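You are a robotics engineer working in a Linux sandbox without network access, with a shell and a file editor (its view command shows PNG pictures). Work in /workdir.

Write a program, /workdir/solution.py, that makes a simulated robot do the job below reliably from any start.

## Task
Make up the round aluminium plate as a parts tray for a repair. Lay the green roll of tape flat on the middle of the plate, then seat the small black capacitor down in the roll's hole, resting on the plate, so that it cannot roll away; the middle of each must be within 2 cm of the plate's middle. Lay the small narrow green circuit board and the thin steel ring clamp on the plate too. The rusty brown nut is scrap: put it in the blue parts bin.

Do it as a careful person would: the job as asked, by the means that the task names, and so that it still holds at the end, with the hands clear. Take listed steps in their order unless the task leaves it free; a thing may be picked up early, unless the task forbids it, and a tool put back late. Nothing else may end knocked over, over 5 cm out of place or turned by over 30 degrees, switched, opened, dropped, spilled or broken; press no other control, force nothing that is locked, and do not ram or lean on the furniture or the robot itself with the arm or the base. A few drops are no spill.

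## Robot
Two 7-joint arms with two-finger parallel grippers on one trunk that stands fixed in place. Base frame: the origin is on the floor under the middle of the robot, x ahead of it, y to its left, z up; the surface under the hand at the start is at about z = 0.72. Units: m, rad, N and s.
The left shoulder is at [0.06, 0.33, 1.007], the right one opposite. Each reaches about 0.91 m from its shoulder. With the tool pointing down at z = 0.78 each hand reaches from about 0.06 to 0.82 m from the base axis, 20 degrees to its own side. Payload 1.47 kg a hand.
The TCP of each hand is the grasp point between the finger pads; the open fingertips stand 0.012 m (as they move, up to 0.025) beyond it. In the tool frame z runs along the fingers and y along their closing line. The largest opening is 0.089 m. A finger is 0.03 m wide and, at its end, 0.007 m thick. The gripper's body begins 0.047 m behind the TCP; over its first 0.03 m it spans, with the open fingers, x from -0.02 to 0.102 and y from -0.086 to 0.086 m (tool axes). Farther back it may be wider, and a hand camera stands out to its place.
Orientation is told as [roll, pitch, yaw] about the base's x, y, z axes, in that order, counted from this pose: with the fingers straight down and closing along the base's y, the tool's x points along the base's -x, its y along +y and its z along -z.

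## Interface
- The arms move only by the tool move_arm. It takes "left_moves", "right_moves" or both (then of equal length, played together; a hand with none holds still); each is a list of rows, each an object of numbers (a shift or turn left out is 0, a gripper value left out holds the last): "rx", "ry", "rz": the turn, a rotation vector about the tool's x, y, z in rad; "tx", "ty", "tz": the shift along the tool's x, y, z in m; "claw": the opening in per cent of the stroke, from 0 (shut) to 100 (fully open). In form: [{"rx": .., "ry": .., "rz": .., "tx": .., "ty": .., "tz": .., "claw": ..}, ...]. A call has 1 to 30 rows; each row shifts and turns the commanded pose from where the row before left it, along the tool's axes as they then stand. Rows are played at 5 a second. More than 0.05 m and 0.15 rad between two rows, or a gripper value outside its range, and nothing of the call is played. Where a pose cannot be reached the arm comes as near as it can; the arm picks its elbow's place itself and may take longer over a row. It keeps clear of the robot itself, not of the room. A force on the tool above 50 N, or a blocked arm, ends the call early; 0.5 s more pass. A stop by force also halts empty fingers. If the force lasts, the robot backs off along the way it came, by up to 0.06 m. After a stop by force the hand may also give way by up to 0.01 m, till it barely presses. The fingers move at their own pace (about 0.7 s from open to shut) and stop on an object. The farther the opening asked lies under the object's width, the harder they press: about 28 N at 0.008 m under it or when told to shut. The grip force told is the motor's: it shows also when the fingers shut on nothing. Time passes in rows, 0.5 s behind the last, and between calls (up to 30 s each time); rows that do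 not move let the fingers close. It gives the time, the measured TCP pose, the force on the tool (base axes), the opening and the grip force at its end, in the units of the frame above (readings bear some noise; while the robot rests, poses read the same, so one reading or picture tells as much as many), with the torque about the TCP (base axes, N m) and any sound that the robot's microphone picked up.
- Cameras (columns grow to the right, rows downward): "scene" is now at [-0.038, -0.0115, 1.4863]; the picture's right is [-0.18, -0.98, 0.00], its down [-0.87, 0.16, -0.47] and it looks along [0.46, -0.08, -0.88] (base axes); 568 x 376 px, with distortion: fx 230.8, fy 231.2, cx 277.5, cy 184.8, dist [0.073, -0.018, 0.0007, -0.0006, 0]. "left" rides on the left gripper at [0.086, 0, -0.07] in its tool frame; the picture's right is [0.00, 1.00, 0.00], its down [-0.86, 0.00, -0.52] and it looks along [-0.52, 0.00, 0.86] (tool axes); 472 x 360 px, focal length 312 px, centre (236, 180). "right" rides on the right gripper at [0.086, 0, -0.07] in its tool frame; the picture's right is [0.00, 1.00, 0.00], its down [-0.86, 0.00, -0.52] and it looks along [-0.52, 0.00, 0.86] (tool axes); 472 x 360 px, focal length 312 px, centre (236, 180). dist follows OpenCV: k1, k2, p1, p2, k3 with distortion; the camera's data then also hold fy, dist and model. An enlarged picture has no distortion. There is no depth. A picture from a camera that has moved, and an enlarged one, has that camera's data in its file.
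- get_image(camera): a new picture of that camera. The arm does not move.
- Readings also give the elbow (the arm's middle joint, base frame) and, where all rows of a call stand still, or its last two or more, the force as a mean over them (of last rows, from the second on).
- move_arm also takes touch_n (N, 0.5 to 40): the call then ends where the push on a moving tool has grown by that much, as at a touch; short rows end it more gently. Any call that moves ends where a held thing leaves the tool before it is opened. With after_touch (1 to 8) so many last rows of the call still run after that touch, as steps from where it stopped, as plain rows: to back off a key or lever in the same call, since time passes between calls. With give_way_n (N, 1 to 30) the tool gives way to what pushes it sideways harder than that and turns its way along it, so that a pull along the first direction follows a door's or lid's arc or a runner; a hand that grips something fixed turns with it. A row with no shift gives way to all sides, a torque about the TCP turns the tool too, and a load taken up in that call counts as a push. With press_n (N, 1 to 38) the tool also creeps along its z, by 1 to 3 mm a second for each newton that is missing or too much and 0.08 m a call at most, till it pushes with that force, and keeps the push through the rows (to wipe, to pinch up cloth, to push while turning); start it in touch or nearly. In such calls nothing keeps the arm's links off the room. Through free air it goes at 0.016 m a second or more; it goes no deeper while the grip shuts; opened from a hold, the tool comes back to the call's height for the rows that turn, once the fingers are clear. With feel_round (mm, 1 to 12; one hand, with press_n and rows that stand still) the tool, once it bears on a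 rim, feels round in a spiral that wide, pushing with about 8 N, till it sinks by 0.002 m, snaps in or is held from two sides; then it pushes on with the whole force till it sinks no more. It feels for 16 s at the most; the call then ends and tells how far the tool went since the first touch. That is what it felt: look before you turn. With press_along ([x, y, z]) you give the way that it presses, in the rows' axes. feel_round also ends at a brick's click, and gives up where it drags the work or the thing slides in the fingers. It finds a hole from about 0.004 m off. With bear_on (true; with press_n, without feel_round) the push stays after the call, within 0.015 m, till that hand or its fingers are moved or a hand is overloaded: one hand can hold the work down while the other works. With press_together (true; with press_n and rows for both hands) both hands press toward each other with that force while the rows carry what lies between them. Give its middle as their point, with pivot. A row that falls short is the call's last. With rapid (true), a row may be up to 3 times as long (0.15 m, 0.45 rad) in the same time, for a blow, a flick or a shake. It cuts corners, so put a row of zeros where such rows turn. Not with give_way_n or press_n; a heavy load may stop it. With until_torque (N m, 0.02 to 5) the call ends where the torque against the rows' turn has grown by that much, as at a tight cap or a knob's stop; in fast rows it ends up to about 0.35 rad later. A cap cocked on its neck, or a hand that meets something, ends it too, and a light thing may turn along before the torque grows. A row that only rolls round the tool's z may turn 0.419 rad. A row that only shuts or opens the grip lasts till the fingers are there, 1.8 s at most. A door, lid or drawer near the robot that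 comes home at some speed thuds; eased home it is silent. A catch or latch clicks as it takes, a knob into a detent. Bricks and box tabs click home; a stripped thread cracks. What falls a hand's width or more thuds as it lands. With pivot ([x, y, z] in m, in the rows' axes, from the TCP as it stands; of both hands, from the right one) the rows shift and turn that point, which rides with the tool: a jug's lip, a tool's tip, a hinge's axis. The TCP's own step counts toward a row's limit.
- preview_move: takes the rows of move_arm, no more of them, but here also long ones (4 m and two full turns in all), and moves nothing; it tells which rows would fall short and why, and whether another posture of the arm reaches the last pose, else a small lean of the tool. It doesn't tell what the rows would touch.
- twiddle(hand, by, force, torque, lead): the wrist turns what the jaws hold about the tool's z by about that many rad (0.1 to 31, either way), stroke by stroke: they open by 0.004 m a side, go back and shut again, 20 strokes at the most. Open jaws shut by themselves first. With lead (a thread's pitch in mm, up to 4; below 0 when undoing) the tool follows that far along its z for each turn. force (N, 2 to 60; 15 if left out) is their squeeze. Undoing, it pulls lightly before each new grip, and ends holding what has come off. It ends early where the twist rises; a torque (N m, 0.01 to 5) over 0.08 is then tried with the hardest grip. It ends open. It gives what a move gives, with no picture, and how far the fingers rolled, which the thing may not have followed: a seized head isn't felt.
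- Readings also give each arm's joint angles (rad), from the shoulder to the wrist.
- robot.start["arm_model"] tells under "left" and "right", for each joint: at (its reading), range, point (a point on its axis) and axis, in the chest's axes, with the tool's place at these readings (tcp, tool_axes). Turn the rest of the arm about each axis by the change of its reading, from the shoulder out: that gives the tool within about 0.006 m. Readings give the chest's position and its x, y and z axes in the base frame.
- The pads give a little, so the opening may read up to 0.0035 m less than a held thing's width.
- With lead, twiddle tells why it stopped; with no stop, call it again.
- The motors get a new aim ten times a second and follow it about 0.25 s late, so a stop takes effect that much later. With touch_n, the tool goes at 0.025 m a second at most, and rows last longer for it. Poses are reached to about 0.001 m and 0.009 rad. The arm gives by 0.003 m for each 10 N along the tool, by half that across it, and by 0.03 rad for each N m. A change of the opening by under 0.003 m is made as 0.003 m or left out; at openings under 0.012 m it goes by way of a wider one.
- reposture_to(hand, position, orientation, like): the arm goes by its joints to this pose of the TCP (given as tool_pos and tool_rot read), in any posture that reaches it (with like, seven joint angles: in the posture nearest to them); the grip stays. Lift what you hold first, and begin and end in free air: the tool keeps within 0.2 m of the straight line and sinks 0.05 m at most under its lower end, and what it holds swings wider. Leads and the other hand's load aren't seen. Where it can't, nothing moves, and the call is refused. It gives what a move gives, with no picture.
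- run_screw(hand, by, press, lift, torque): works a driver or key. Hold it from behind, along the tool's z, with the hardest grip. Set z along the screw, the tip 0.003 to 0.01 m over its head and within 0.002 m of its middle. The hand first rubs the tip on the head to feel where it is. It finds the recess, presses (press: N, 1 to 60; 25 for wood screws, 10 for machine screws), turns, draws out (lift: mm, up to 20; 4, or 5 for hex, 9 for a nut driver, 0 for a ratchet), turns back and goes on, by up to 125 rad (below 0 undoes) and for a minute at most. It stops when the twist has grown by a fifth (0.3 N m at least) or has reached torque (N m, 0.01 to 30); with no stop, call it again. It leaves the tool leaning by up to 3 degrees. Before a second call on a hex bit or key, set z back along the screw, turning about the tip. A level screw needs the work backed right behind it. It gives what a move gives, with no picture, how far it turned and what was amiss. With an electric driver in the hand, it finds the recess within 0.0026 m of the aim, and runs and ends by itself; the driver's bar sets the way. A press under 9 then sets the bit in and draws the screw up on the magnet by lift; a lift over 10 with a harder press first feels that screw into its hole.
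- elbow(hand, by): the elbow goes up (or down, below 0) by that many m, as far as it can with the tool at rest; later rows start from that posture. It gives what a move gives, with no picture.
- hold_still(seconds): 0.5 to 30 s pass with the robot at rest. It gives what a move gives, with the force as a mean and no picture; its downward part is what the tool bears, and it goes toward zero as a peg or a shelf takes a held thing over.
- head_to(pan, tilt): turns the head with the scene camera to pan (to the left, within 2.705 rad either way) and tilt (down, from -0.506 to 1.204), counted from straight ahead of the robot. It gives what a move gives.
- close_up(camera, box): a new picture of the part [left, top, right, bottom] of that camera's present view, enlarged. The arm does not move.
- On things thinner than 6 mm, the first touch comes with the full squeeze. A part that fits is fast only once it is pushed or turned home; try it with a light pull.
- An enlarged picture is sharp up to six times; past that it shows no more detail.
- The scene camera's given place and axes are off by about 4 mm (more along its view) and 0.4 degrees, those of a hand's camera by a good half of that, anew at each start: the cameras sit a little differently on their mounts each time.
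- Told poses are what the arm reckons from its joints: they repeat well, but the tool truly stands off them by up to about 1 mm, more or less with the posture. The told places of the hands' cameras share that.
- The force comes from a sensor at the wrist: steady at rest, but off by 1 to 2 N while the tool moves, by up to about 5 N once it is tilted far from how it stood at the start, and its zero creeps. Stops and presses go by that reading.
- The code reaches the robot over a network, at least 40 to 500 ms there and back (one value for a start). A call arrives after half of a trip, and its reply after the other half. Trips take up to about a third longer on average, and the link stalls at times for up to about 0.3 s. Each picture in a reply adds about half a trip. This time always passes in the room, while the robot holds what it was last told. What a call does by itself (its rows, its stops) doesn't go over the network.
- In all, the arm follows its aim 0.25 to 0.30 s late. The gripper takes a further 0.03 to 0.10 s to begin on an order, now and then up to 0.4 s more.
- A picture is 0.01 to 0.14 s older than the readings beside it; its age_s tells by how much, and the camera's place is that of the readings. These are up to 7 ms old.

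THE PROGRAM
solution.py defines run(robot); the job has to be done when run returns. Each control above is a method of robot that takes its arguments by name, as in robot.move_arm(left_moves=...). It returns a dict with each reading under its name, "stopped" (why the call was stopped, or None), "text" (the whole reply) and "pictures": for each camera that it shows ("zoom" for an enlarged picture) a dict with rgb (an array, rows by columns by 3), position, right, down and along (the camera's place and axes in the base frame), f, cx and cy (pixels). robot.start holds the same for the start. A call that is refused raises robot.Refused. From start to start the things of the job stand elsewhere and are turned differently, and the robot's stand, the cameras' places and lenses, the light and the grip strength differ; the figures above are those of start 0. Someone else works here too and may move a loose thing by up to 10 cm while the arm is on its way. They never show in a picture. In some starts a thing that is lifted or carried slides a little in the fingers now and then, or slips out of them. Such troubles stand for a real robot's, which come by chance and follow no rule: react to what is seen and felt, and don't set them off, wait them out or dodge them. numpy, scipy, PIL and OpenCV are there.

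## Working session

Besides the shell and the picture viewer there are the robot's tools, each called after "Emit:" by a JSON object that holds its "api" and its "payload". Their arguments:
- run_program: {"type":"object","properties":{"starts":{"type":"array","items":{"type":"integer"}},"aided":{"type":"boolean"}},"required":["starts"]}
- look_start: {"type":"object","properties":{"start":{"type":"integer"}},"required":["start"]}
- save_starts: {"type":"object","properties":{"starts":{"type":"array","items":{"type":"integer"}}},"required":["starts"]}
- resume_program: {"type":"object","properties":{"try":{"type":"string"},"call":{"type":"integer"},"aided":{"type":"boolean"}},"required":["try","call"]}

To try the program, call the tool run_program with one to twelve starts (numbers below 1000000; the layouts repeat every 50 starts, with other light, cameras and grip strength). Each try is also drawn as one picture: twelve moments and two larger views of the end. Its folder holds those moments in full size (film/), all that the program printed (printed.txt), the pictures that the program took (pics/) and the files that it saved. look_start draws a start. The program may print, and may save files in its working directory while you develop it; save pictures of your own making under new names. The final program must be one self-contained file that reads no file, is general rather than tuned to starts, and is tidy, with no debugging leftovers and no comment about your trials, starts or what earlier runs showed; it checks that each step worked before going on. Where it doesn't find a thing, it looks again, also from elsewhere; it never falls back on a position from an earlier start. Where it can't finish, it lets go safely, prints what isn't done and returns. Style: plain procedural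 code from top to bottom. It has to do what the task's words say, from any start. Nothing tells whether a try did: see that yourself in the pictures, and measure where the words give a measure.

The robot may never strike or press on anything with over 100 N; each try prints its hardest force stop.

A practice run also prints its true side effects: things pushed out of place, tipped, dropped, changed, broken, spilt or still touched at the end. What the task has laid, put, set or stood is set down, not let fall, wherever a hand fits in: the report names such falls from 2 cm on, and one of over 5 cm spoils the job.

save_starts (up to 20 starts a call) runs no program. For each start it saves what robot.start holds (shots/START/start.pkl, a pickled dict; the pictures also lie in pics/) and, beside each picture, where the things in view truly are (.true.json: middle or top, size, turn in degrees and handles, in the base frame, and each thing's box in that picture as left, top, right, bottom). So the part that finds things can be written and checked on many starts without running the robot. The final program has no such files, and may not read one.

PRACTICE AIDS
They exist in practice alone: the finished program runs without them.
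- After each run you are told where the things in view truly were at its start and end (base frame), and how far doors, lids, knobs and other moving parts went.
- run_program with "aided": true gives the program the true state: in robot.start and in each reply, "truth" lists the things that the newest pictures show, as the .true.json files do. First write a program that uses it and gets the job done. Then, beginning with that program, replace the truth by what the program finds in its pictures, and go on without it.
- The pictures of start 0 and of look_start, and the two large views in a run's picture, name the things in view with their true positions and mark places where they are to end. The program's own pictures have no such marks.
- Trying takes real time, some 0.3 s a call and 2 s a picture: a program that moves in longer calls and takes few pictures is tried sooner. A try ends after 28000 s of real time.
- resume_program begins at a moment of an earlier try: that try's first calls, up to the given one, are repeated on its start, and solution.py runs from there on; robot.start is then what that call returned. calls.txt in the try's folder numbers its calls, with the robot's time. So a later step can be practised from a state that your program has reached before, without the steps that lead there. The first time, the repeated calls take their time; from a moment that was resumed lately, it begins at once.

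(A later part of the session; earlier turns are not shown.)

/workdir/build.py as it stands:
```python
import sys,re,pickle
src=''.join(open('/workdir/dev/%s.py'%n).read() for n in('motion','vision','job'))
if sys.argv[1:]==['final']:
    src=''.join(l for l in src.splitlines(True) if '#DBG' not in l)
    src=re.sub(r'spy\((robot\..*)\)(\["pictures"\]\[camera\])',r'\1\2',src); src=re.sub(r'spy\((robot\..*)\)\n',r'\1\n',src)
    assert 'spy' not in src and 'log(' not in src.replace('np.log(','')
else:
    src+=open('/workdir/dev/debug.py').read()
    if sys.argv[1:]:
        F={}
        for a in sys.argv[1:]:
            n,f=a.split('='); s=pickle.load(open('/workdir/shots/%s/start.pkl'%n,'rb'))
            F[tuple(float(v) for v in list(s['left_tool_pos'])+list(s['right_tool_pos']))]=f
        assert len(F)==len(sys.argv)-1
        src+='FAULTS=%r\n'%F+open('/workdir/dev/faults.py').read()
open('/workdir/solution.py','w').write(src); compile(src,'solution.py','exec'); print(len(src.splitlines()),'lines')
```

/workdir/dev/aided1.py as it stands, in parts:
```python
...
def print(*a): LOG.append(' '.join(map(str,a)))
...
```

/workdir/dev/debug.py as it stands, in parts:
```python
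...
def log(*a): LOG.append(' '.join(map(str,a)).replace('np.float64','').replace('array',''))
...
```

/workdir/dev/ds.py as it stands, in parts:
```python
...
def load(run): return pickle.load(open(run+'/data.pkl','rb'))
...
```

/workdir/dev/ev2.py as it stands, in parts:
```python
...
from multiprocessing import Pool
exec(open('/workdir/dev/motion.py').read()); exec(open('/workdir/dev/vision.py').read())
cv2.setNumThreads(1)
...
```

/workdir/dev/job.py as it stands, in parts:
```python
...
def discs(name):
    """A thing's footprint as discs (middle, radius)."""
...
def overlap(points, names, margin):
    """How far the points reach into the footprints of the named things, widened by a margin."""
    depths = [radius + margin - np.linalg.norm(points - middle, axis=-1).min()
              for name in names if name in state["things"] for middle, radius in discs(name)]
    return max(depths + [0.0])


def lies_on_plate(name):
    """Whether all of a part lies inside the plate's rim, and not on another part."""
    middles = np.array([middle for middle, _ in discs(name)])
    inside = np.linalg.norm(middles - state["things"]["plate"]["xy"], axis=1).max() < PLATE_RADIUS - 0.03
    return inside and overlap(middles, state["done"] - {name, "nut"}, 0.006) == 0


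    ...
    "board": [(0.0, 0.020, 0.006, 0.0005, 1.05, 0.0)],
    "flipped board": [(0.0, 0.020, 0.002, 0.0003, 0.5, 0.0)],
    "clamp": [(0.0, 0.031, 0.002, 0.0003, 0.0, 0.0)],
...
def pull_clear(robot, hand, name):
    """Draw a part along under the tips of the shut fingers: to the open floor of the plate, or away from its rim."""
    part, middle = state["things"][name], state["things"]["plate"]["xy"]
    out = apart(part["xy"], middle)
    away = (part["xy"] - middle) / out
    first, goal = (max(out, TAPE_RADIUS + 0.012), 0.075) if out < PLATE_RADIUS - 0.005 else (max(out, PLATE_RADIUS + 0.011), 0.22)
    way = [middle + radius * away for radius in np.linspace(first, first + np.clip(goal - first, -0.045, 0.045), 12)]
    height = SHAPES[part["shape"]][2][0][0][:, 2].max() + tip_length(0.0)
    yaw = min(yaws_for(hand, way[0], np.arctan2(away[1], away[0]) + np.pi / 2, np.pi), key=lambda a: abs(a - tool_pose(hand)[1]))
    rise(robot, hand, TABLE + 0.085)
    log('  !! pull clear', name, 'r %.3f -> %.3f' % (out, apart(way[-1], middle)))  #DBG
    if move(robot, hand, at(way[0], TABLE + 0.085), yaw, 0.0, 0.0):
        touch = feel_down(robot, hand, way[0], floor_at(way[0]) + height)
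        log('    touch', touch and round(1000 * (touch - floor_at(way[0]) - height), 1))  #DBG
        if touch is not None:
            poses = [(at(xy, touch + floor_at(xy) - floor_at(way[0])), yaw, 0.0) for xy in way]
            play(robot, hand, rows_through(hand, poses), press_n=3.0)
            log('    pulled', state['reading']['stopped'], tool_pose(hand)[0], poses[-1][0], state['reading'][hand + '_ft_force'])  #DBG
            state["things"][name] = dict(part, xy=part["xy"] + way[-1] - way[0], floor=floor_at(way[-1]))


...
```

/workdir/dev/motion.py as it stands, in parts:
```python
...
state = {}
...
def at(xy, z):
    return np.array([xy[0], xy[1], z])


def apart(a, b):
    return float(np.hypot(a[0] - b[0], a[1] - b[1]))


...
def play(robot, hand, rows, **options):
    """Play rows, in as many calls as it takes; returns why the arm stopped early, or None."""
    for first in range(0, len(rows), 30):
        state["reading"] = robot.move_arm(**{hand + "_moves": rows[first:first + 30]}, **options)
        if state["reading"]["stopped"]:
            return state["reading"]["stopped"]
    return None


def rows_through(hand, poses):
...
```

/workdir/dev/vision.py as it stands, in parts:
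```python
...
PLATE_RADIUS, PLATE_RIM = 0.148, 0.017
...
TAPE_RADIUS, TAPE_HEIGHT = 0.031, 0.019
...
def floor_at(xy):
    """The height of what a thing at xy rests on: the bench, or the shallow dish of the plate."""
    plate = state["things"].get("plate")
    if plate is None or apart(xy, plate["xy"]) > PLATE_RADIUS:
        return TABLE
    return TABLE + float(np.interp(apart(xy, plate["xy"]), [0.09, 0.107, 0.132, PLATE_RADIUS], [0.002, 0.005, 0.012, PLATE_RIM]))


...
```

```bash
cd /workdir && cut -c1-190 runs/015_start29/log.txt
```

```text
survey {'bin': (([ 0.433, -0.291]), 0.94, 'e5.4'), 'plate': (([0.415, 0.023]), 0.96, 'e8.3'), 'clamp': (([0.429, 0.386]), 0.65, 'e9.2'), 'tape': (([0.417, 0.023]), 0.91, 'e7.8'), 'nut': (([0
  measure bin e0.7
  measure plate e0.8
    hole black 0.00
  plate e0.8 {'tape': (0.99, 0.003, 'e0.8')} ['tape']
capacitor try 1 t=247
  search capacitor
survey {'capacitor': (([0.374, 0.024]), 0.49, 'e11.5')}
    hover capacitor 0.52 e4.4 ('left', 'yaw 2.58 lean 0.00 cost 2.46 open 0.030 w 0.016')
    hover capacitor 0.79 e1.6 ('left', 'yaw 2.38 lean 0.00 cost 2.46 open 0.030 w 0.016')
    again capacitor 0.58 moved 1.0 mm 0.15
  floor 0.7414066666666667 0.722 uphill 0.0000 [0.995, 0.236, -0.213, 2.426, 0.11, 0.49, -0.073]
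  !! pick failed 0.0296 stopped in row 5 (left hand): the force on the tool changed by as much as was asked; the commanded pose now lies on the row's line, as far along as the tool got
  measure plate e2.5
    hole black 0.00
  plate e2.5 {'tape': (0.99, 0.004, 'e2.3')} ['tape']
capacitor try 2 t=274
    hover capacitor 0.56 e1.7 ('left', 'yaw 0.45 lean 0.00 cost 0.79 open 0.036 w 0.022')
    hover capacitor 0.54 e1.0 ('left', 'yaw 0.77 lean 0.00 cost 1.70 open 0.036 w 0.022')
    again capacitor 0.61 moved 0.9 mm 0.08
  !! pull clear capacitor r 0.047 -> 0.075
    touch -0.1
    pulled None [0.3383 0.0301 0.7626] [0.3373573  0.03130298 0.7625    ] [1.5, -1.1, 3.4]
  !! pick failed 0.0 None
    (truth: capacitor moved [0.365, 0.031, 0.73] -> [0.345, 0.037, 0.73] tilt 108)
  measure plate e2.3
    hole black 0.00
  plate e2.3 {'tape': (0.99, 0.004, 'e1.9')} ['tape']
capacitor try 3 t=297
    hover capacitor 0.78 e0.2 ('left', 'yaw 0.75 lean 0.00 cost 0.36 open 0.036 w 0.022')
    again capacitor 0.77 moved 0.5 mm 0.03
  floor 0.72226 0.722 uphill 0.0014 [1.166, 0.276, -0.335, 2.471, 0.22, 0.417, -1.751]
  width 0.0219 27.5 ahead 0.0001
    (truth: capacitor moved [0.345, 0.037, 0.73] -> [0.414, 0.029, 0.76] tilt 108)
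    hole 0.47 off 2.7 e1.5
  lower capacitor touch 0.2 mm 0.0219
  measure plate e2.5
    hole black 0.67
  plate e2.5 {'tape': (0.99, 0.004, 'e1.7')} ['capacitor', 'tape']
board try 1 t=321
    hover board 0.96 e1.4 ('left', 'yaw 2.15 lean 0.00 cost 2.12 open 0.034 w 0.020')
    again board 0.85 moved 0.1 mm 0.00
  floor 0.72968 0.72 uphill 0.0000 [0.941, 0.705, -0.559, 1.822, 0.522, 0.763, -0.887]
  !! pick failed 0.0337 stopped in row 7 (left hand): the force on the tool changed by as much as was asked; the commanded pose now lies on the row's line, as far along as the tool got
  measure plate e2.3
    hole black 0.70
  plate e2.3 {'tape': (1.0, 0.003, 'e1.5')} ['capacitor', 'tape']
board try 2 t=337
    hover board 0.96 e1.7 ('left', 'yaw 2.15 lean 0.00 cost 2.16 open 0.034 w 0.020')
    again board 0.87 moved 0.2 mm 0.00
  !! pull clear board r 0.172 -> 0.217
    touch 0.0
    pulled None [0.6124 0.1031 0.7513] [0.6129384  0.10353585 0.7512    ] [-1.0, -0.3, 3.4]
  !! pick failed 0.0 None
    (truth: board moved [0.569, 0.088, 0.723] -> [0.606, 0.101, 0.723] tilt 0)
  measure plate e2.3
    hole black 0.71
  plate e2.3 {'tape': (0.99, 0.004, 'e2.1')} ['capacitor', 'tape']
board try 3 t=361
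    hover board 0.96 e1.7 ('left', 'yaw 2.15 lean 0.00 cost 0.27 open 0.034 w 0.020')
    again board 0.89 moved 0.4 mm 0.00
  floor 0.7204 0.72 uphill 0.0000 [0.836, 0.801, -0.524, 1.67, 0.511, 0.815, -0.909]
  width 0.0201 22.0 ahead -0.0006
    (truth: board moved [0.606, 0.101, 0.723] -> [0.468, 0.067, 0.755] tilt 0)
  lower board touch 0.1 mm 0.0201
  measure plate e2.5
    hole black 0.73
  plate e2.5 {'tape': (0.99, 0.004, 'e1.9'), 'board': (1.0, 0.072, 'e2.0')} ['board', 'capacitor', 'tape']
clamp try 1 t=389
    hover clamp 0.81 e0.5 ('left', 'yaw 0.52 lean 0.00 cost 0.04 open 0.048 w 0.031')
    again clamp 0.85 moved 0.3 mm 0.00
  floor 0.7201115384615384 0.72 uphill 0.0000 [0.41, 0.213, -0.529, 2.608, 0.307, 0.363, -3.014]
  width 0.0328 27.4 ahead -0.0001
    (truth: clamp moved [0.42, 0.392, 0.722] -> [0.347, -0.006, 0.753] tilt 0)
  lower clamp touch 0.4 mm 0.0325
  measure plate e3.0
    hole black 0.70
  plate e3.0 {'tape': (0.99, 0.003, 'e1.9'), 'board': (1.0, 0.071, 'e1.9'), 'clamp': (0.79, 0.068, 'e1.9')} ['board', 'capacitor', 'clamp', 'tape']
nut try 1 t=414
    hover nut 0.85 e0.7 ('left', 'yaw 0.91 lean 0.00 cost 0.05 open 0.035 w 0.021')
    again nut 0.74 moved 0.0 mm 0.01
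  floor 0.7204533333333333 0.72 uphill 0.0000 [0.209, 0.333, -0.569, 2.442, 0.422, 0.45, -2.95]
  width 0.0207 22.0 ahead -0.0006
  relay [0.40995053 0.2238038 ] 1.0
  lower nut touch 2.3 mm 0.0207
nut try 2 t=438
    hover nut 0.87 e0.3 ('right', 'yaw -0.14 lean 0.00 cost 0.11 open 0.035 w 0.021')
    again nut 0.85 moved 0.5 mm 0.01
  floor 0.7197533333333332 0.72 uphill 0.0000 [0.803, 0.935, 0.293, 1.33, -0.305, 0.922, -1.836]
  width 0.0207 22.5 ahead 0.0006
    (truth: nut moved [0.41, 0.223, 0.726] -> [0.419, -0.317, 0.874] tilt 0)
    bin held 0.37 [ 0.8 -0.9] 0.01
  lower nut touch 2.3 mm 0.0207
  measure bin e0.4
  bin e0.4 area mm2 232
  measure plate e1.6
    hole black 0.71
  plate e1.6 {'tape': (0.99, 0.004, 'e1.2'), 'board': (1.0, 0.072, 'e1.6'), 'clamp': (0.76, 0.067, 'e1.2')} ['board', 'capacitor', 'clamp', 'nut', 'tape']
END ['board', 'capacitor', 'clamp', 'nut', 'tape'] t=492 {'left': (0.77, ([1. , 0. , 4.8])), 'right': (0.58, ([-0.8, -1. ,  1. ]))}
```

Emit:
{"api": "resume_program", "payload": {"try": "014_start30", "call": 199, "aided": true}}

```text
start 30: the program ran to its end; ended at 794 s after 277 calls; force stops 0; side effects: metal plate was pushed out of place; green circuit board was let fall 3 cm into its place; picture: runs/016_start30/film.png
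truly, at the start (base frame, m): insulating tape middle [0.442, 0.28, 0.729], turned -13.0 degrees; aluminium plate middle [0.399, -0.043, 0.729], turned 88.0 degrees; small black capacitor middle [0.318, 0.423, 0.728], turned -162.0 degrees; green circuit board middle [0.661, 0.124, 0.723], turned 85.0 degrees; steel neck clamp middle [0.743, 0.103, 0.722], turned 130.0 degrees; rusty nut middle [0.54, 0.482, 0.726], turned -23.0 degrees; salvage bin middle [0.456, -0.323, 0.782], turned 104.0 degrees
truly, at the end (base frame, m): insulating tape middle [0.451, -0.016, 0.732], turned -15.0 degrees; aluminium plate middle [0.454, -0.017, 0.729], turned 82.0 degrees; small black capacitor middle [0.453, -0.017, 0.733], turned 15.0 degrees; rusty nut middle [0.421, -0.331, 0.73], turned -165.0 degrees; salvage bin middle [0.456, -0.323, 0.783], turned 104.0 degrees
truly, parts that move: television channel up key slides from 0 (shut) to 2 (open) mm: -0 at the start, -0 to -0 on the way, -0 at the end; television channel down key slides from 0 (shut) to 2 (open) mm: -0 at the start, -0 to -0 on the way, -0 at the end; television volume up key slides from 0 (shut) to 2 (open) mm: -0 at the start, -0 to -0 on the way, -0 at the end; television volume down key slides from 0 (shut) to 2 (open) mm: -0 at the start, -0 to -0 on the way, -0 at the end; television power key slides from 0 (shut) to 2 (open) mm: -0 at the start, -0 to -0 on the way, -0 at the end; pliers handle turns from 0 (shut) to 32 (open) degrees: 0.1 at the start, 0.1 to 0.1 on the way, 0.1 at the end; television menu key slides from 0 (shut) to 2 (open) mm: -0 at the start, -0 to -0 on the way, -0 at the end
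Not done: the circuit board is not on the plate
Not done: the ring clamp is not on the plate
```

Emit:
{"api": "resume_program", "payload": {"try": "014_start0", "call": 37, "aided": true}}

```text
start 0: the program ran to its end; ended at 365 s after 132 calls; force stops 0; side effects: none; picture: runs/017_start0/film.png
truly, at the start (base frame, m): insulating tape middle [0.279, 0.39, 0.729], turned -156.0 degrees; aluminium plate middle [0.41, -0.02, 0.729], turned -90.0 degrees; small black capacitor middle [0.613, 0.186, 0.728], turned -14.0 degrees; green circuit board middle [0.491, 0.189, 0.723], turned -68.0 degrees; steel neck clamp middle [0.649, 0.029, 0.722], turned 67.0 degrees; rusty nut middle [0.476, 0.372, 0.726], turned -18.0 degrees; salvage bin middle [0.488, -0.319, 0.782], turned 177.0 degrees
truly, at the end (base frame, m): insulating tape middle [0.411, -0.019, 0.731], turned -155.0 degrees; aluminium plate middle [0.41, -0.02, 0.729], turned -90.0 degrees; small black capacitor middle [0.411, -0.019, 0.73], turned -14.0 degrees; green circuit board middle [0.475, 0.008, 0.725], turned -68.0 degrees; steel neck clamp middle [0.385, -0.085, 0.724], turned 97.0 degrees; rusty nut middle [0.486, -0.354, 0.73], turned -95.0 degrees; salvage bin middle [0.488, -0.319, 0.783], turned 177.0 degrees
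truly, parts that move: pliers handle turns from 0 (shut) to 32 (open) degrees: 0.1 at the start, 0.1 to 0.1 on the way, 0.1 at the end
```

Emit:
{"api": "resume_program", "payload": {"try": "014_start32", "call": 137, "aided": true}}

```text
start 32: the program ran to its end; ended at 487 s after 128 calls; force stops 0; side effects: green circuit board was let fall 3 cm into its place; steel neck clamp was let fall 2 cm into its place; picture: runs/018_start32/film.png
truly, at the start (base frame, m): insulating tape middle [0.331, 0.385, 0.729], turned -7.0 degrees; aluminium plate middle [0.339, -0.036, 0.729], turned -85.0 degrees; small black capacitor middle [0.57, 0.212, 0.728], turned 132.0 degrees; green circuit board middle [0.685, 0.163, 0.723], turned 57.0 degrees; steel neck clamp middle [0.518, 0.406, 0.722], turned -155.0 degrees; rusty nut middle [0.59, 0.121, 0.726], turned -34.0 degrees; salvage bin middle [0.49, -0.312, 0.782], turned 90.0 degrees
truly, at the end (base frame, m): insulating tape middle [0.34, -0.036, 0.731], turned -5.0 degrees; aluminium plate middle [0.339, -0.036, 0.729], turned -85.0 degrees; small black capacitor middle [0.338, -0.037, 0.73], turned 127.0 degrees; green circuit board middle [0.302, 0.012, 0.725], turned 61.0 degrees; steel neck clamp middle [0.407, 0.042, 0.729], turned -162.0 degrees; rusty nut middle [0.453, -0.312, 0.73], turned -120.0 degrees; salvage bin middle [0.49, -0.312, 0.783], turned 90.0 degrees
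truly, parts that move: pliers handle turns from 0 (shut) to 32 (open) degrees: 0.1 at the start, 0.1 to 0.1 on the way, 0.1 at the end
```

Emit:
{"api": "resume_program", "payload": {"try": "014_start8", "call": 102, "aided": true}}

```text
start 8: the program ran to its end; ended at 304 s after 83 calls; force stops 1, the hardest at 50 N; side effects: none; picture: runs/019_start8/film.png
truly, at the start (base frame, m): insulating tape middle [0.349, 0.233, 0.729], turned -10.0 degrees; aluminium plate middle [0.41, -0.07, 0.729], turned -90.0 degrees; small black capacitor middle [0.487, 0.277, 0.728], turned 32.0 degrees; green circuit board middle [0.735, 0.034, 0.723], turned -54.0 degrees; steel neck clamp middle [0.567, 0.182, 0.722], turned -5.0 degrees; rusty nut middle [0.311, 0.312, 0.726], turned 63.0 degrees; salvage bin middle [0.344, -0.334, 0.782], turned 77.0 degrees
truly, at the end (base frame, m): insulating tape middle [0.41, -0.069, 0.731], turned -12.0 degrees; aluminium plate middle [0.41, -0.07, 0.729], turned -90.0 degrees; small black capacitor middle [0.413, -0.068, 0.73], turned 28.0 degrees; green circuit board middle [0.464, -0.024, 0.725], turned -51.0 degrees; steel neck clamp middle [0.339, -0.068, 0.724], turned -1.0 degrees; rusty nut middle [0.308, -0.325, 0.73], turned -133.0 degrees; salvage bin middle [0.344, -0.334, 0.783], turned 77.0 degrees
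truly, parts that move: pliers handle turns from 0 (shut) to 32 (open) degrees: 0.1 at the start, 0.1 to 0.1 on the way, 0.1 at the end
```

```bash
cd /workdir && cut -c1-170 runs/016_start30/log.txt | grep -v "measure plate\|hole black" | head -130
```

```text
survey {'plate': (([ 0.399, -0.041]), 0.94, 'e3.9'), 'bin': (([ 0.454, -0.326]), 0.71, 'e3.1'), 'clamp': (([ 0.566, -0.021]), 0.34, 'e14.1'), 'capacitor': (([0.2 , 0.52])
  measure bin e1.7
  plate e1.9 {'tape': (0.99, 0.002, 'e1.2')} ['capacitor', 'tape']
board try 1 t=344
    hover board 0.95 e2.4 ('left', 'yaw 1.87 lean 0.00 cost 2.75 open 0.034 w 0.020')
    again board 0.93 moved 0.2 mm 0.01
  floor 0.7345266666666667 0.72 uphill 0.0000 [0.559, 0.654, 0.012, 1.751, -0.007, 0.738, -0.703]
  !! pick failed 0.0344 stopped in row 6 (left hand): the force on the tool changed by as much as was asked; the commanded pose now lies on the row's line, as far along a
  plate e3.0 {'tape': (1.0, 0.002, 'e1.5')} ['capacitor', 'tape']
board try 2 t=363
    hover board 0.94 e2.3 ('left', 'yaw 1.86 lean 0.00 cost 3.34 open 0.034 w 0.020')
    again board 0.94 moved 0.3 mm 0.00
  !! pull clear board r 0.160 -> 0.205
    touch 1.3
    pulled None [0.5917 0.0301 0.7429] [0.59239761 0.03012901 0.7525    ] [-1.3, -0.1, 2.5]
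  !! pick failed 0.0 None
    (truth: tape moved [0.398, -0.036, 0.731] -> [0.407, -0.033, 0.731] tilt 0)
    (truth: plate moved [0.401, -0.037, 0.729] -> [0.409, -0.033, 0.729] tilt 0)
    (truth: capacitor moved [0.4, -0.037, 0.733] -> [0.408, -0.034, 0.733] tilt 90)
    (truth: clamp moved [0.555, -0.02, 0.735] -> [0.57, -0.018, 0.727] tilt 17)
  plate e1.8 {'tape': (0.99, 0.002, 'e2.1')} ['capacitor', 'tape']
board try 3 t=387
    hover board 0.60 e1.8 ('left', 'yaw 1.87 lean 0.00 cost 3.22 open 0.034 w 0.020')
    hover board 0.52 e2.6 ('left', 'yaw 1.87 lean 0.00 cost 3.19 open 0.034 w 0.020')
    again board 0.45 moved 7.8 mm 0.01
    hover board 0.45 e7.6 ('left', 'yaw 1.89 lean 0.00 cost 3.99 open 0.034 w 0.020')
    again board 0.46 moved 0.7 mm 0.00
  floor 0.7342266666666667 0.72 uphill 0.0000 [0.557, 0.668, 0.003, 1.726, 0.002, 0.752, -0.693]
  !! pick failed 0.0344 stopped in row 6 (left hand): the force on the tool changed by as much as was asked; the commanded pose now lies on the row's line, as far along a
  plate e2.5 {'tape': (1.0, 0.002, 'e2.0')} ['capacitor', 'tape']
board try 4 t=411
    hover board 0.45 e7.2 ('left', 'yaw 1.89 lean 0.00 cost 4.49 open 0.034 w 0.020')
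    again board 0.45 moved 0.2 mm 0.01
  !! pull clear board r 0.159 -> 0.204
    touch 1.3
    pulled None [0.6002 0.0328 0.7521] [0.6001984  0.03251192 0.7525    ] [-0.7, -0.5, 3.3]
  !! pick failed 0.0 None
    (truth: tape moved [0.407, -0.032, 0.731] -> [0.448, -0.018, 0.732] tilt 0)
    (truth: plate moved [0.409, -0.033, 0.729] -> [0.45, -0.019, 0.729] tilt 0)
    (truth: capacitor moved [0.409, -0.033, 0.733] -> [0.45, -0.019, 0.733] tilt 90)
    (truth: board moved [0.55, 0.018, 0.723] -> [0.572, 0.025, 0.723] tilt 0)
    (truth: clamp moved [0.57, -0.018, 0.727] -> [0.6, -0.014, 0.726] tilt 15)
  plate e2.0 {'tape': (1.0, 0.002, 'e1.9')} ['capacitor', 'tape']
board try 5 t=437
  search board
survey {}
  plate e0.9 {'tape': (1.0, 0.002, 'e1.4')} ['capacitor', 'tape']
board try 6 t=488
  search board
survey {}
clamp try 1 t=525
    hover clamp 0.28 e1.4 ('left', 'yaw 1.57 lean 0.00 cost 1.74 open 0.050 w 0.031')
    hover clamp 0.29 e1.8 ('left', 'yaw 1.57 lean 0.00 cost 1.78 open 0.048 w 0.031')
    again clamp 0.33 moved 0.7 mm 0.00
  !! pull clear clamp r 0.149 -> 0.204
    touch 3.4
    pulled None [ 0.6524 -0.0078  0.7427] [ 0.65279689 -0.00790811  0.75      ] [-2.0, -0.5, 4.6]
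  !! pick failed 0.0 None
  plate e2.2 {'tape': (1.0, 0.002, 'e2.2')} ['capacitor', 'tape']
clamp try 2 t=554
    hover clamp 0.34 e2.2 ('left', 'yaw 1.57 lean 0.00 cost 2.28 open 0.050 w 0.031')
    hover clamp 0.30 e2.1 ('left', 'yaw 1.57 lean 0.00 cost 2.34 open 0.048 w 0.031')
    again clamp 0.35 moved 0.6 mm 0.00
  !! pull clear clamp r 0.150 -> 0.204
    touch 3.7
    pulled None [ 0.6523 -0.0091  0.7427] [ 0.65202247 -0.00787755  0.7503    ] [-1.7, -1.1, 3.7]
  !! pick failed 0.0 None
  plate e2.3 {'tape': (1.0, 0.002, 'e2.0')} ['capacitor', 'tape']
clamp try 3 t=578
    hover clamp 0.33 e2.1 ('left', 'yaw 2.09 lean 0.00 cost 2.33 open 0.047 w 0.031')
    hover clamp 0.37 e0.8 ('left', 'yaw 2.09 lean 0.00 cost 2.36 open 0.047 w 0.031')
    again clamp 0.44 moved 1.1 mm 0.00
  !! pull clear clamp r 0.150 -> 0.204
    touch 3.4
    pulled None [ 0.6512 -0.0077  0.7429] [ 0.65193691 -0.00735855  0.75      ] [-2.0, -0.9, 4.2]
  !! pick failed 0.0 None
  plate e2.5 {'tape': (1.0, 0.002, 'e2.1')} ['capacitor', 'tape']
clamp try 4 t=605
    hover clamp 0.33 e1.5 ('left', 'yaw 1.57 lean 0.00 cost 2.79 open 0.050 w 0.031')
    hover clamp 0.29 e1.7 ('left', 'yaw 1.57 lean 0.00 cost 2.83 open 0.048 w 0.031')
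    again clamp 0.35 moved 1.3 mm 0.00
  !! pull clear clamp r 0.150 -> 0.204
    touch 3.5
    pulled None [ 0.6505 -0.0066  0.7429] [ 0.65180214 -0.00703962  0.7501    ] [-1.0, -0.7, 3.3]
  !! pick failed 0.0 None
  plate e2.5 {'tape': (1.0, 0.001, 'e2.0')} ['capacitor', 'tape']
clamp try 5 t=629
    hover clamp 0.33 e2.3 ('left', 'yaw 1.05 lean 0.00 cost 2.75 open 0.055 w 0.031')
    hover clamp 0.29 e2.0 ('left', 'yaw 1.05 lean 0.00 cost 2.76 open 0.055 w 0.031')
    again clamp 0.27 moved 0.6 mm 0.00
  !! pull clear clamp r 0.149 -> 0.204
    touch 3.5
    pulled None [ 0.6518 -0.0051  0.7427] [ 0.6514843  -0.00526395  0.7501    ] [-0.9, -0.9, 3.1]
  !! pick failed 0.0 None
  plate e1.6 {'tape': (1.0, 0.002, 'e1.9')} ['capacitor', 'tape']
clamp try 6 t=655
    hover clamp 0.34 e1.8 ('left', 'yaw 2.09 lean 0.00 cost 2.78 open 0.047 w 0.031')
    hover clamp 0.36 e1.2 ('left', 'yaw 2.09 lean 0.00 cost 2.83 open 0.047 w 0.031')
    again clamp 0.43 moved 1.4 mm 0.00
  !! pull clear clamp r 0.150 -> 0.204
    touch 3.3
    pulled None [ 0.6519 -0.0066  0.7427] [ 0.65211124 -0.00557158  0.7499    ] [-1.8, -0.6, 4.4]
  !! pick failed 0.0 None
  plate e3.3 {'tape': (1.0, 0.001, 'e2.4')} ['capacitor', 'tape']
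clamp try 7 t=680
    hover clamp 0.35 e2.4 ('left', 'yaw 2.75 lean 0.00 cost 2.78 open 0.053 w 0.031')
    hover clamp 0.47 e0.7 ('left', 'yaw 2.62 lean 0.00 cost 2.92 open 0.052 w 0.031')
    again clamp 0.52 moved 1.1 mm 0.00
  !! pull clear clamp r 0.152 -> 0.204
    touch 5.7
    pulled None [ 0.6506 -0.0049  0.7431] [ 0.65040901 -0.00506894  0.7523    ] [0.5, -0.4, 0.7]
  !! pick failed 0.0 None
    (truth: plate moved [0.45, -0.018, 0.729] -> [0.454, -0.017, 0.729] tilt 0)
  plate e2.3 {'tape': (1.0, 0.002, 'e0.9')} ['capacitor', 'tape']
nut try 1 t=707
    hover nut 0.93 e1.3 ('left', 'yaw 0.67 lean 0.00 cost 0.04 open 0.035 w 0.021')
    again nut 0.82 moved 0.4 mm 0.01
  floor 0.7191466666666667 0.72 uphill 0.0000 [-0.372, 0.48, 0.065, 2.117, -0.052, 0.541, -2.747]
  width 0.0208 23.7 ahead -0.0000
  relay [0.45182509 0.17886923] 1.0
  lower nut touch -0.5 mm 0.0208
nut try 2 t=732
    hover nut 0.88 e0.5 ('right', 'yaw -0.40 lean 0.00 cost 0.13 open 0.035 w 0.021')
    again nut 0.88 moved 0.1 mm 0.01
  floor 0.7204866666666667 0.72 uphill 0.0000 [0.763, 0.885, 0.206, 1.401, -0.206, 0.876, -1.712]
  width 0.0208 27.1 ahead 0.0005
    (truth: nut moved [0.453, 0.181, 0.726] -> [0.42, -0.331, 0.875] tilt 0)
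    bin held 0.39 [ 1.6 -1.4] 0.0
  lower nut touch -0.0 mm 0.0208
  measure bin e1.8
```

```bash
cd /workdir && cut -c1-200 runs/018_start32/log.txt | grep -v "measure plate\|hole black" | head -50; echo ======; cut -c1-250 runs/019_start8/log.txt | grep -v "measure plate\|hole black" | head -24;  echo ======; cut -c1-200 runs/017_start0/log.txt | grep -v "measure plate\|hole black" | head -20
```

```text
survey {'bin': (([ 0.483, -0.306]), 0.71, 'e8.9'), 'plate': (([ 0.344, -0.033]), 0.89, 'e6.0'), 'board': (([0.307, 0.014]), 0.98, 'e6.8'), 'clamp': (([0.415, 0.053]), 0.55, 'e6.6'), 'tape': (([ 0.346,
  measure bin e1.1
  plate e2.3 {'tape': (0.99, 0.002, 'e1.3'), 'board': (1.0, 0.061, 'e1.4'), 'clamp': (0.72, 0.112, 'e1.1')} ['board', 'capacitor', 'tape']
clamp try 1 t=263
    hover clamp 0.74 e2.8 ('left', 'yaw 0.92 lean 0.00 cost 0.88 open 0.050 w 0.031')
    again clamp 0.68 moved 0.3 mm 0.00
  floor 0.7310423076923077 0.726933139759217 uphill 0.0048 [0.663, 0.326, 0.017, 2.334, -0.023, 0.476, -1.527]
  width 0.023 2.5 ahead 0.0002
  !! pick failed 0.023 None
  !! LOST clamp [0.4087 0.047  0.7584] None
  plate e1.1 {'tape': (1.0, 0.001, 'e1.5'), 'board': (1.0, 0.061, 'e1.0'), 'clamp': (0.75, 0.112, 'e1.6')} ['board', 'capacitor', 'tape']
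clamp try 2 t=295
    hover clamp 0.68 e1.1 ('left', 'yaw -0.13 lean 0.00 cost 1.31 open 0.051 w 0.031')
    again clamp 0.64 moved 0.3 mm 0.00
  !! pull clear clamp r 0.111 -> 0.075
    touch 4.4
    pulled None [0.3869 0.0227 0.7464] [0.38718523 0.02282191 0.75300241] [0.2, -0.3, -0.1]
  !! pick failed 0.0 None
  plate e0.8 {'tape': (0.99, 0.002, 'e1.7'), 'board': (1.0, 0.061, 'e2.0'), 'clamp': (0.75, 0.111, 'e2.1')} ['board', 'capacitor', 'tape']
clamp try 3 t=324
    hover clamp 0.75 e0.2 ('left', 'yaw 0.39 lean 0.00 cost 1.27 open 0.045 w 0.031')
    again clamp 0.72 moved 0.4 mm 0.00
  floor 0.7348323076923077 0.7263510560931781 uphill 0.0078 [0.99, 0.332, -0.298, 2.327, 0.194, 0.504, -2.211]
  width 0.0222 0.2 ahead 0.0005
  !! pick failed 0.0222 None
  !! LOST clamp [0.4083 0.0489 0.7596] None
  plate e0.8 {'tape': (0.99, 0.001, 'e0.7'), 'board': (1.0, 0.061, 'e1.6'), 'clamp': (0.75, 0.11, 'e2.0')} ['board', 'capacitor', 'tape']
clamp try 4 t=344
    hover clamp 0.76 e1.1 ('left', 'yaw 0.92 lean 0.00 cost 1.43 open 0.051 w 0.031')
    again clamp 0.74 moved 0.7 mm 0.00
  !! pull clear clamp r 0.109 -> 0.075
    touch 4.6
    pulled None [0.3861 0.0222 0.7471] [0.38676541 0.02254258 0.75315188] [0.0, -0.5, 0.0]
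  !! pick failed 0.0 None
  plate e0.9 {'tape': (0.99, 0.001, 'e1.0'), 'board': (1.0, 0.061, 'e0.9'), 'clamp': (0.75, 0.107, 'e1.6')} ['board', 'capacitor', 'tape']
clamp try 5 t=372
    hover clamp 0.75 e0.7 ('left', 'yaw 0.39 lean 0.00 cost 1.79 open 0.045 w 0.031')
    again clamp 0.72 moved 0.1 mm 0.00
  floor 0.7339323076923077 0.7252677253495617 uphill 0.0079 [1.265, 0.379, -0.553, 2.318, 0.398, 0.527, -2.351]
  width 0.0222 0.0 ahead 0.0002
  !! pick failed 0.0222 None
  !! LOST clamp [0.4074 0.0458 0.7585] None
  plate e1.1 {'tape': (0.99, 0.001, 'e1.3'), 'board': (1.0, 0.061, 'e0.8'), 'clamp': (0.76, 0.107, 'e2.6')} ['board', 'capacitor', 'tape']
clamp try 6 t=393
    hover clamp 0.77 e0.8 ('left', 'yaw 0.92 lean 0.00 cost 1.94 open 0.051 w 0.031')
    again clamp 0.75 moved 0.2 mm 0.00
  !! pull clear clamp r 0.105 -> 0.075
    touch 4.6
    pulled None [0.3878 0.0228 0.7489] [0.38769104 0.02248786 0.75317057] [-0.2, -0.5, 0.1]
  !! pick failed 0.0 None
======
survey {'plate': (([ 0.417, -0.064]), 0.94, 'e9.5'), 'bin': (([ 0.339, -0.324]), 0.64, 'e11.3'), 'board': (([0.578, 0.011]), 0.89, 'e9.4'), 'nut': (([0.32 , 0.319]), 0.87, 'e11.5'), 'tape': (([ 0.417, -0.064]), 0.91, 'e8.8'), 'clamp': (([0.58 , 0.188
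  measure bin e0.8
  plate e1.0 {'tape': (1.0, 0.001, 'e0.8')} ['capacitor', 'tape']
board try 1 t=182
    hover board 0.85 e1.1 ('left', 'yaw 2.25 lean 0.00 cost 0.82 open 0.034 w 0.020')
    again flipped board 0.83 moved 0.5 mm 0.00
  floor 0.7200933333333334 0.72 uphill 0.0000 [0.539, 0.744, 0.033, 1.642, -0.031, 0.75, -0.302]
  width 0.014 17.1 ahead -0.0003
    (truth: board moved [0.57, 0.006, 0.723] -> [0.464, -0.025, 0.756] tilt 180)
  lower board touch 0.4 mm 0.014
  plate e2.3 {'tape': (0.98, 0.001, 'e2.1'), 'board': (0.99, 0.071, 'e2.2')} ['board', 'capacitor', 'tape']
clamp try 1 t=215
    hover clamp 0.76 e1.8 ('left', 'yaw 0.00 lean 0.00 cost 0.03 open 0.047 w 0.031')
    again clamp 0.80 moved 0.6 mm 0.00
  floor 0.72005 0.72 uphill 0.0000 [0.138, 0.55, 0.148, 2.0, -0.136, 0.6, -2.765]
  width 0.0311 27.5 ahead -0.0003
    (truth: clamp moved [0.567, 0.182, 0.722] -> [0.339, -0.069, 0.755] tilt 1)
  lower clamp touch 0.1 mm 0.0311
  plate e2.4 {'tape': (0.98, 0.001, 'e2.0'), 'board': (0.99, 0.071, 'e2.2'), 'clamp': (0.72, 0.067, 'e1.5')} ['board', 'capacitor', 'clamp', 'tape']
nut try 1 t=241
    hover nut 0.80 e1.1 ('right', 'yaw 0.05 lean 0.00 cost 0.12 open 0.035 w 0.021')
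    again nut 0.81 moved 0.3 mm 0.01
  floor 0.7201266666666667 0.72 uphill 0.0000 [1.148, 1.056, 0.087, 1.072, -0.091, 1.014, -1.953]
  width 0.0207 24.6 ahead 0.0001
======
survey {'bin': (([ 0.485, -0.309]), 0.96, 'e10.2'), 'plate': (([ 0.41 , -0.015]), 0.89, 'e5.4'), 'tape': (([0.378, 0.081]), 0.81, 'e6.2'), 'nut': (([0.475, 0.377]), 0.93, 'e5.2'), 'board': (([0.49 , 0
  measure bin e0.5
  plate e1.3 {'tape': (0.83, 0.103, 'e2.5')} []
tape try 1 t=111
    hover tape 0.84 e0.1 ('left', 'yaw 1.96 lean 0.00 cost 1.25 open 0.082 w 0.062')
    again tape 0.68 moved 0.6 mm 0.00
  floor 0.7309333333333333 0.7244947413288142 uphill 0.0066 [0.112, 0.304, 0.522, 2.464, -0.37, 0.442, -0.23]
  width 0.0624 24.1 ahead -0.0009
    (truth: tape moved [0.376, 0.075, 0.737] -> [0.411, -0.02, 0.765] tilt 11)
  lower tape touch 2.8 mm 0.0624
  plate e0.8 {'tape': (1.0, 0.001, 'e0.5')} ['tape']
capacitor try 1 t=152
    hover capacitor 0.57 e1.1 ('left', 'yaw 1.32 lean 0.00 cost 0.28 open 0.036 w 0.022')
    again capacitor 0.56 moved 0.9 mm 0.03
  floor 0.7202066666666667 0.72 uphill 0.0000 [-0.026, 0.682, 0.312, 1.798, -0.304, 0.705, -1.361]
  width 0.022 22.5 ahead -0.0001
    (truth: capacitor moved [0.613, 0.186, 0.728] -> [0.411, -0.019, 0.76] tilt 0)
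    hole 0.42 off 1.5 e1.3
  lower capacitor touch -0.1 mm 0.022
  plate e1.2 {'tape': (0.99, 0.001, 'e0.3')} ['capacitor', 'tape']
```

```bash
cd /workdir && grep -n "limit\|FEEL\|MOVE" runs/019_start8/log.txt runs/014_start8/log.txt | cut -c1-260; sed -n 24,60p runs/019_start8/log.txt | cut -c1-200 | tail -22; ls runs/019_start8 runs/019_start8/film; python3 -c "
import json,glob
for s in (0,8,30):
    for f in glob.glob('/workdir/shots/%d/pics/*scene.true.json'%s)+glob.glob('/workdir/shots/%d/*scene.true.json'%s):
        d=json.load(open(f)); d=d if isinstance(d,list) else d.get('things',d)
        print(s,[(t['name'],t['size']) for t in d if 'plate' in t['name'] or 'clamp' in t['name']])
"; sed -n 20,62p runs/014_start8/log.txt | cut -c1-200
```

```text
    hole black 0.62
  plate e2.4 {'tape': (0.98, 0.001, 'e2.0'), 'board': (0.99, 0.071, 'e2.2'), 'clamp': (0.72, 0.067, 'e1.5')} ['board', 'capacitor', 'clamp', 'tape']
nut try 1 t=241
    hover nut 0.80 e1.1 ('right', 'yaw 0.05 lean 0.00 cost 0.12 open 0.035 w 0.021')
    again nut 0.81 moved 0.3 mm 0.01
  floor 0.7201266666666667 0.72 uphill 0.0000 [1.148, 1.056, 0.087, 1.072, -0.091, 1.014, -1.953]
  width 0.0207 24.6 ahead 0.0001
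    (truth: nut moved [0.311, 0.312, 0.726] -> [0.308, -0.326, 0.876] tilt 1)
    bin held 0.36 [ 2.9 -1.2] -0.02
  lower nut touch 0.2 mm 0.0207
  measure bin e1.1
  bin e1.1 area mm2 240
  measure plate e2.0
    hole black 0.64
  plate e2.0 {'tape': (1.0, 0.001, 'e1.3'), 'board': (1.0, 0.071, 'e1.5'), 'clamp': (0.76, 0.067, 'e1.1')} ['board', 'capacitor', 'clamp', 'nut', 'tape']
   reposture right [1.639, -1.229, -0.784, 1.698, -1.002, 2.239, -1.606]
     -> [-0.365, -0.271, -0.024, 1.824, -0.007, 1.587, -2.534] None
END ['board', 'capacitor', 'clamp', 'nut', 'tape'] t=304 {'left': (0.63, ([ 0. , -1. , -0.2])), 'right': (0.74, ([-2.4, -0.6,  0.8]))}
runs/019_start8:
bulky.png
calls.txt
data.pkl
film
film.png
log.txt
pics
printed.txt
solution.py

runs/019_start8/film:
00_0s.png
01_31s.png
02_50s.png
03_70s.png
04_87s.png
05_105s.png
06_135s.png
07_160s.png
08_187s.png
09_220s.png
10_260s.png
11_304s.png
0 [('aluminium plate', [0.296, 0.296, 0.017]), ('steel neck clamp', [0.038, 0.031, 0.005])]
8 [('aluminium plate', [0.296, 0.296, 0.017]), ('steel neck clamp', [0.038, 0.031, 0.005])]
30 [('aluminium plate', [0.296, 0.296, 0.017]), ('steel neck clamp', [0.038, 0.031, 0.005])]
tape try 2 t=53
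    hover tape 0.90 e0.7 ('left', 'yaw -0.52 lean 0.00 cost 0.03 open 0.082 w 0.062')
    again tape 0.79 moved 0.4 mm 0.00
  floor 0.7230666666666666 0.722 [0.386, 0.489, 0.394, 2.18, -0.367, 0.534, -2.606]
  width 0.0605 27.3 ahead 0.0005
    (truth: tape moved [0.398, -0.013, 0.731] -> [0.409, -0.069, 0.761] tilt 0)
  lower tape touch 1.1 mm 0.0605
  measure plate e1.2
    hole black 0.00
  plate e1.2 {'tape': (0.99, 0.001, 'e0.7')} ['tape']
capacitor try 1 t=76
    hover capacitor 0.70 e0.2 ('left', 'yaw 2.10 lean 0.00 cost 0.22 open 0.036 w 0.022')
    again capacitor 0.70 moved 0.2 mm 0.03
  floor 0.7200066666666667 0.72 [-0.042, 0.319, 0.154, 2.391, -0.117, 0.44, -0.829]
  width 0.0221 23.7 ahead -0.0003
  ## r 0.026
  ## dropped capacitor [ 0.41436203 -0.04413362]
  !! LOST capacitor [ 0.413  -0.0441  0.7856] None
    (truth: capacitor moved [0.487, 0.277, 0.728] -> [0.414, -0.045, 0.749] tilt 1)
  measure plate e1.3
    hole black 0.00
  plate e1.3 {'tape': (0.84, 0.001, 'e0.6')} ['tape']
capacitor try 2 t=106
    hover capacitor 0.74 e1.2 ('left', 'yaw 2.08 lean 0.00 cost 0.91 open 0.036 w 0.022')
    again capacitor 0.78 moved 0.2 mm 0.00
  floor 0.74086 0.741 [0.51, 0.482, 0.311, 2.061, -0.246, 0.628, -0.08]
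  width 0.0221 27.7 ahead -0.0007
    (truth: capacitor moved [0.414, -0.045, 0.749] -> [0.41, -0.068, 0.769] tilt 0)
    hole 0.48 off 0.6 e0.2
  lower capacitor touch -0.6 mm 0.0221
  measure plate e1.2
    hole black 0.63
  plate e1.2 {'tape': (0.99, 0.001, 'e0.7')} ['capacitor', 'tape']
board try 1 t=135
    hover board 1.00 e0.3 ('left', 'yaw 2.20 lean 0.15 cost 0.56 open 0.034 w 0.020')
    again board 1.00 moved 0.2 mm 0.00
  floor 0.7199280676884832 0.72 [0.358, 1.154, 0.065, 0.922, 0.028, 0.939, -0.578]
  width 0.0199 22.7 ahead -0.0039
  ## r 0.147
  ## dropped board [ 0.54316774 -0.00911797]
  !! LOST board [ 0.5407 -0.0061  0.7798] None
    (truth: board moved [0.735, 0.034, 0.723] -> [0.57, 0.006, 0.723] tilt 180)
  measure plate e1.3
```

```bash
cd /workdir && grep -v "move_arm$\|get_image$\|close_up$" runs/019_start8/calls.txt; cat runs/019_start8/printed.txt; sed -n 1,3p runs/019_start8/calls.txt; sed -n 118,140p runs/019_start8/calls.txt | tr '\n' ';'
```

```text
3 7.5 s reposture_to
4 8.7 s head_to
30 47.0 s hold_still
66 96.8 s hold_still
102 153.6 s hold_still
106 160.7 s head_to
185 303.6 s reposture_to
1 2.8 s move_arm
2 5.3 s move_arm
3 7.5 s reposture_to
118 182.3 s move_arm;119 182.3 s get_image;120 182.5 s close_up;121 187.3 s move_arm;122 191.2 s move_arm;123 191.2 s get_image;124 193.5 s move_arm;125 193.6 s get_image;126 196.7 s move_arm;127 197.5 s move_arm;128 199.1 s move_arm;129 200.7 s move_arm;130 202.4 s move_arm;131 202.4 s close_up;132 205.9 s move_arm;133 207.0 s move_arm;134 208.4 s move_arm;135 209.4 s move_arm;136 210.4 s move_arm;137 215.3 s move_arm;138 215.3 s get_image;139 215.6 s close_up;140 219.6 s move_arm;
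```

```bash
cd /workdir && python3 - <<'E'
p='/workdir/dev/motion.py'; s=open(p).read()
def rep(a,b):
    global s
    assert s.count(a)==1,(s.count(a),a); s=s.replace(a,b)
rep('''        if state["reading"]["stopped"]:
            return''','''        if 'limit' in (state["reading"]["stopped"] or ''): log('   !! FORCE', rows[0], len(rows), state['reading']['stopped'], state['reading'][hand + '_ft_force'])  #DBG
        if state["reading"]["stopped"]:
            return''')
open(p,'w').write(s)
p='/workdir/dev/job.py'; s=open(p).read()
rep('"flipped board": [(0.0, 0.020, 0.002','"flipped board": [(0.0, 0.018, 0.002')
rep('''    first, goal = (max(out, TAPE_RADIUS + 0.012), 0.075) if out < PLATE_RADIUS - 0.005 else (max(out, PLATE_RADIUS + 0.011), 0.22)
    way = [middle + radius * away for radius in np.linspace(first, first + np.clip(goal - first, -0.045, 0.045), 12)]
''','''    radii = (max(out, TAPE_RADIUS + 0.013), 0.075) if out < PLATE_RADIUS - 0.005 else (max(out, PLATE_RADIUS + 0.018), 0.22)
    way = [middle + radius * away for radius in np.linspace(*radii, 12)]
''')
rep('''            poses = [(at(xy, touch + floor_at(xy) - floor_at(way[0])), yaw, 0.0) for xy in way]
            play(robot, hand, rows_through(hand, poses), press_n=3.0)
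''','''            poses = [(at(xy, touch - 0.0012 + floor_at(xy) - floor_at(way[0])), yaw, 0.0) for xy in way]
            play(robot, hand, rows_through(hand, poses))
''')
rep('''    middles = np.array([middle for middle, _ in discs(name)])
    inside = np.linalg.norm(middles - state["things"]["plate"]["xy"], axis=1).max() < PLATE_RADIUS - 0.03
    return inside and overlap(middles, state["done"] - {name, "nut"}, 0.006) == 0
''','''    inside = all(apart(xy, state["things"]["plate"]["xy"]) + radius < PLATE_RADIUS - 0.005 for xy, radius in discs(name))
    return inside and overlap(np.array([xy for xy, _ in discs(name)]), state["done"] - {name, "nut"}, 0.006) == 0
''')
open(p,'w').write(s)
E
python3 build.py
```

```text
1115 lines
```

Emit:
{"api": "resume_program", "payload": {"try": "014_start8", "call": 102, "aided": true}}

```text
start 8: the program ran to its end; ended at 304 s after 83 calls; force stops 0; side effects: none; picture: runs/020_start8/film.png
truly, at the start (base frame, m): insulating tape middle [0.349, 0.233, 0.729], turned -10.0 degrees; aluminium plate middle [0.41, -0.07, 0.729], turned -90.0 degrees; small black capacitor middle [0.487, 0.277, 0.728], turned 32.0 degrees; green circuit board middle [0.735, 0.034, 0.723], turned -54.0 degrees; steel neck clamp middle [0.567, 0.182, 0.722], turned -5.0 degrees; rusty nut middle [0.311, 0.312, 0.726], turned 63.0 degrees; salvage bin middle [0.344, -0.334, 0.782], turned 77.0 degrees
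truly, at the end (base frame, m): insulating tape middle [0.41, -0.069, 0.731], turned -12.0 degrees; aluminium plate middle [0.41, -0.07, 0.729], turned -90.0 degrees; small black capacitor middle [0.413, -0.068, 0.73], turned 28.0 degrees; green circuit board middle [0.465, -0.026, 0.725], turned -51.0 degrees; steel neck clamp middle [0.341, -0.069, 0.724], turned 0.0 degrees; rusty nut middle [0.308, -0.325, 0.73], turned -133.0 degrees; salvage bin middle [0.344, -0.334, 0.783], turned 77.0 degrees
truly, parts that move: pliers handle turns from 0 (shut) to 32 (open) degrees: 0.1 at the start, 0.1 to 0.1 on the way, 0.1 at the end
```

Emit:
{"api": "resume_program", "payload": {"try": "014_start30", "call": 199, "aided": true}}

```text
start 30: the program ran to its end; ended at 659 s after 208 calls; force stops 0; side effects: none; picture: runs/021_start30/film.png
truly, at the start (base frame, m): insulating tape middle [0.442, 0.28, 0.729], turned -13.0 degrees; aluminium plate middle [0.399, -0.043, 0.729], turned 88.0 degrees; small black capacitor middle [0.318, 0.423, 0.728], turned -162.0 degrees; green circuit board middle [0.661, 0.124, 0.723], turned 85.0 degrees; steel neck clamp middle [0.743, 0.103, 0.722], turned 130.0 degrees; rusty nut middle [0.54, 0.482, 0.726], turned -23.0 degrees; salvage bin middle [0.456, -0.323, 0.782], turned 104.0 degrees
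truly, at the end (base frame, m): insulating tape middle [0.399, -0.036, 0.731], turned -14.0 degrees; aluminium plate middle [0.401, -0.037, 0.729], turned 83.0 degrees; small black capacitor middle [0.4, -0.037, 0.733], turned -53.0 degrees; green circuit board middle [0.466, -0.012, 0.728], turned 109.0 degrees; steel neck clamp middle [0.483, -0.039, 0.724], turned 95.0 degrees; rusty nut middle [0.419, -0.33, 0.73], turned 134.0 degrees; salvage bin middle [0.456, -0.323, 0.783], turned 104.0 degrees
truly, parts that move: pliers handle turns from 0 (shut) to 32 (open) degrees: 0.1 at the start, 0.1 to 0.1 on the way, 0.1 at the end; television channel up key slides from 0 (shut) to 2 (open) mm: -0 at the start, -0 to -0 on the way, -0 at the end; television channel down key slides from 0 (shut) to 2 (open) mm: -0 at the start, -0 to -0 on the way, -0 at the end; television volume up key slides from 0 (shut) to 2 (open) mm: -0 at the start, -0 to -0 on the way, -0 at the end; television volume down key slides from 0 (shut) to 2 (open) mm: -0 at the start, -0 to -0 on the way, -0 at the end; television menu key slides from 0 (shut) to 2 (open) mm: -0 at the start, -0 to -0 on the way, -0 at the end; television power key slides from 0 (shut) to 2 (open) mm: -0 at the start, -0 to -0 on the way, -0 at the end
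Not done: the ring clamp is not on the plate
```

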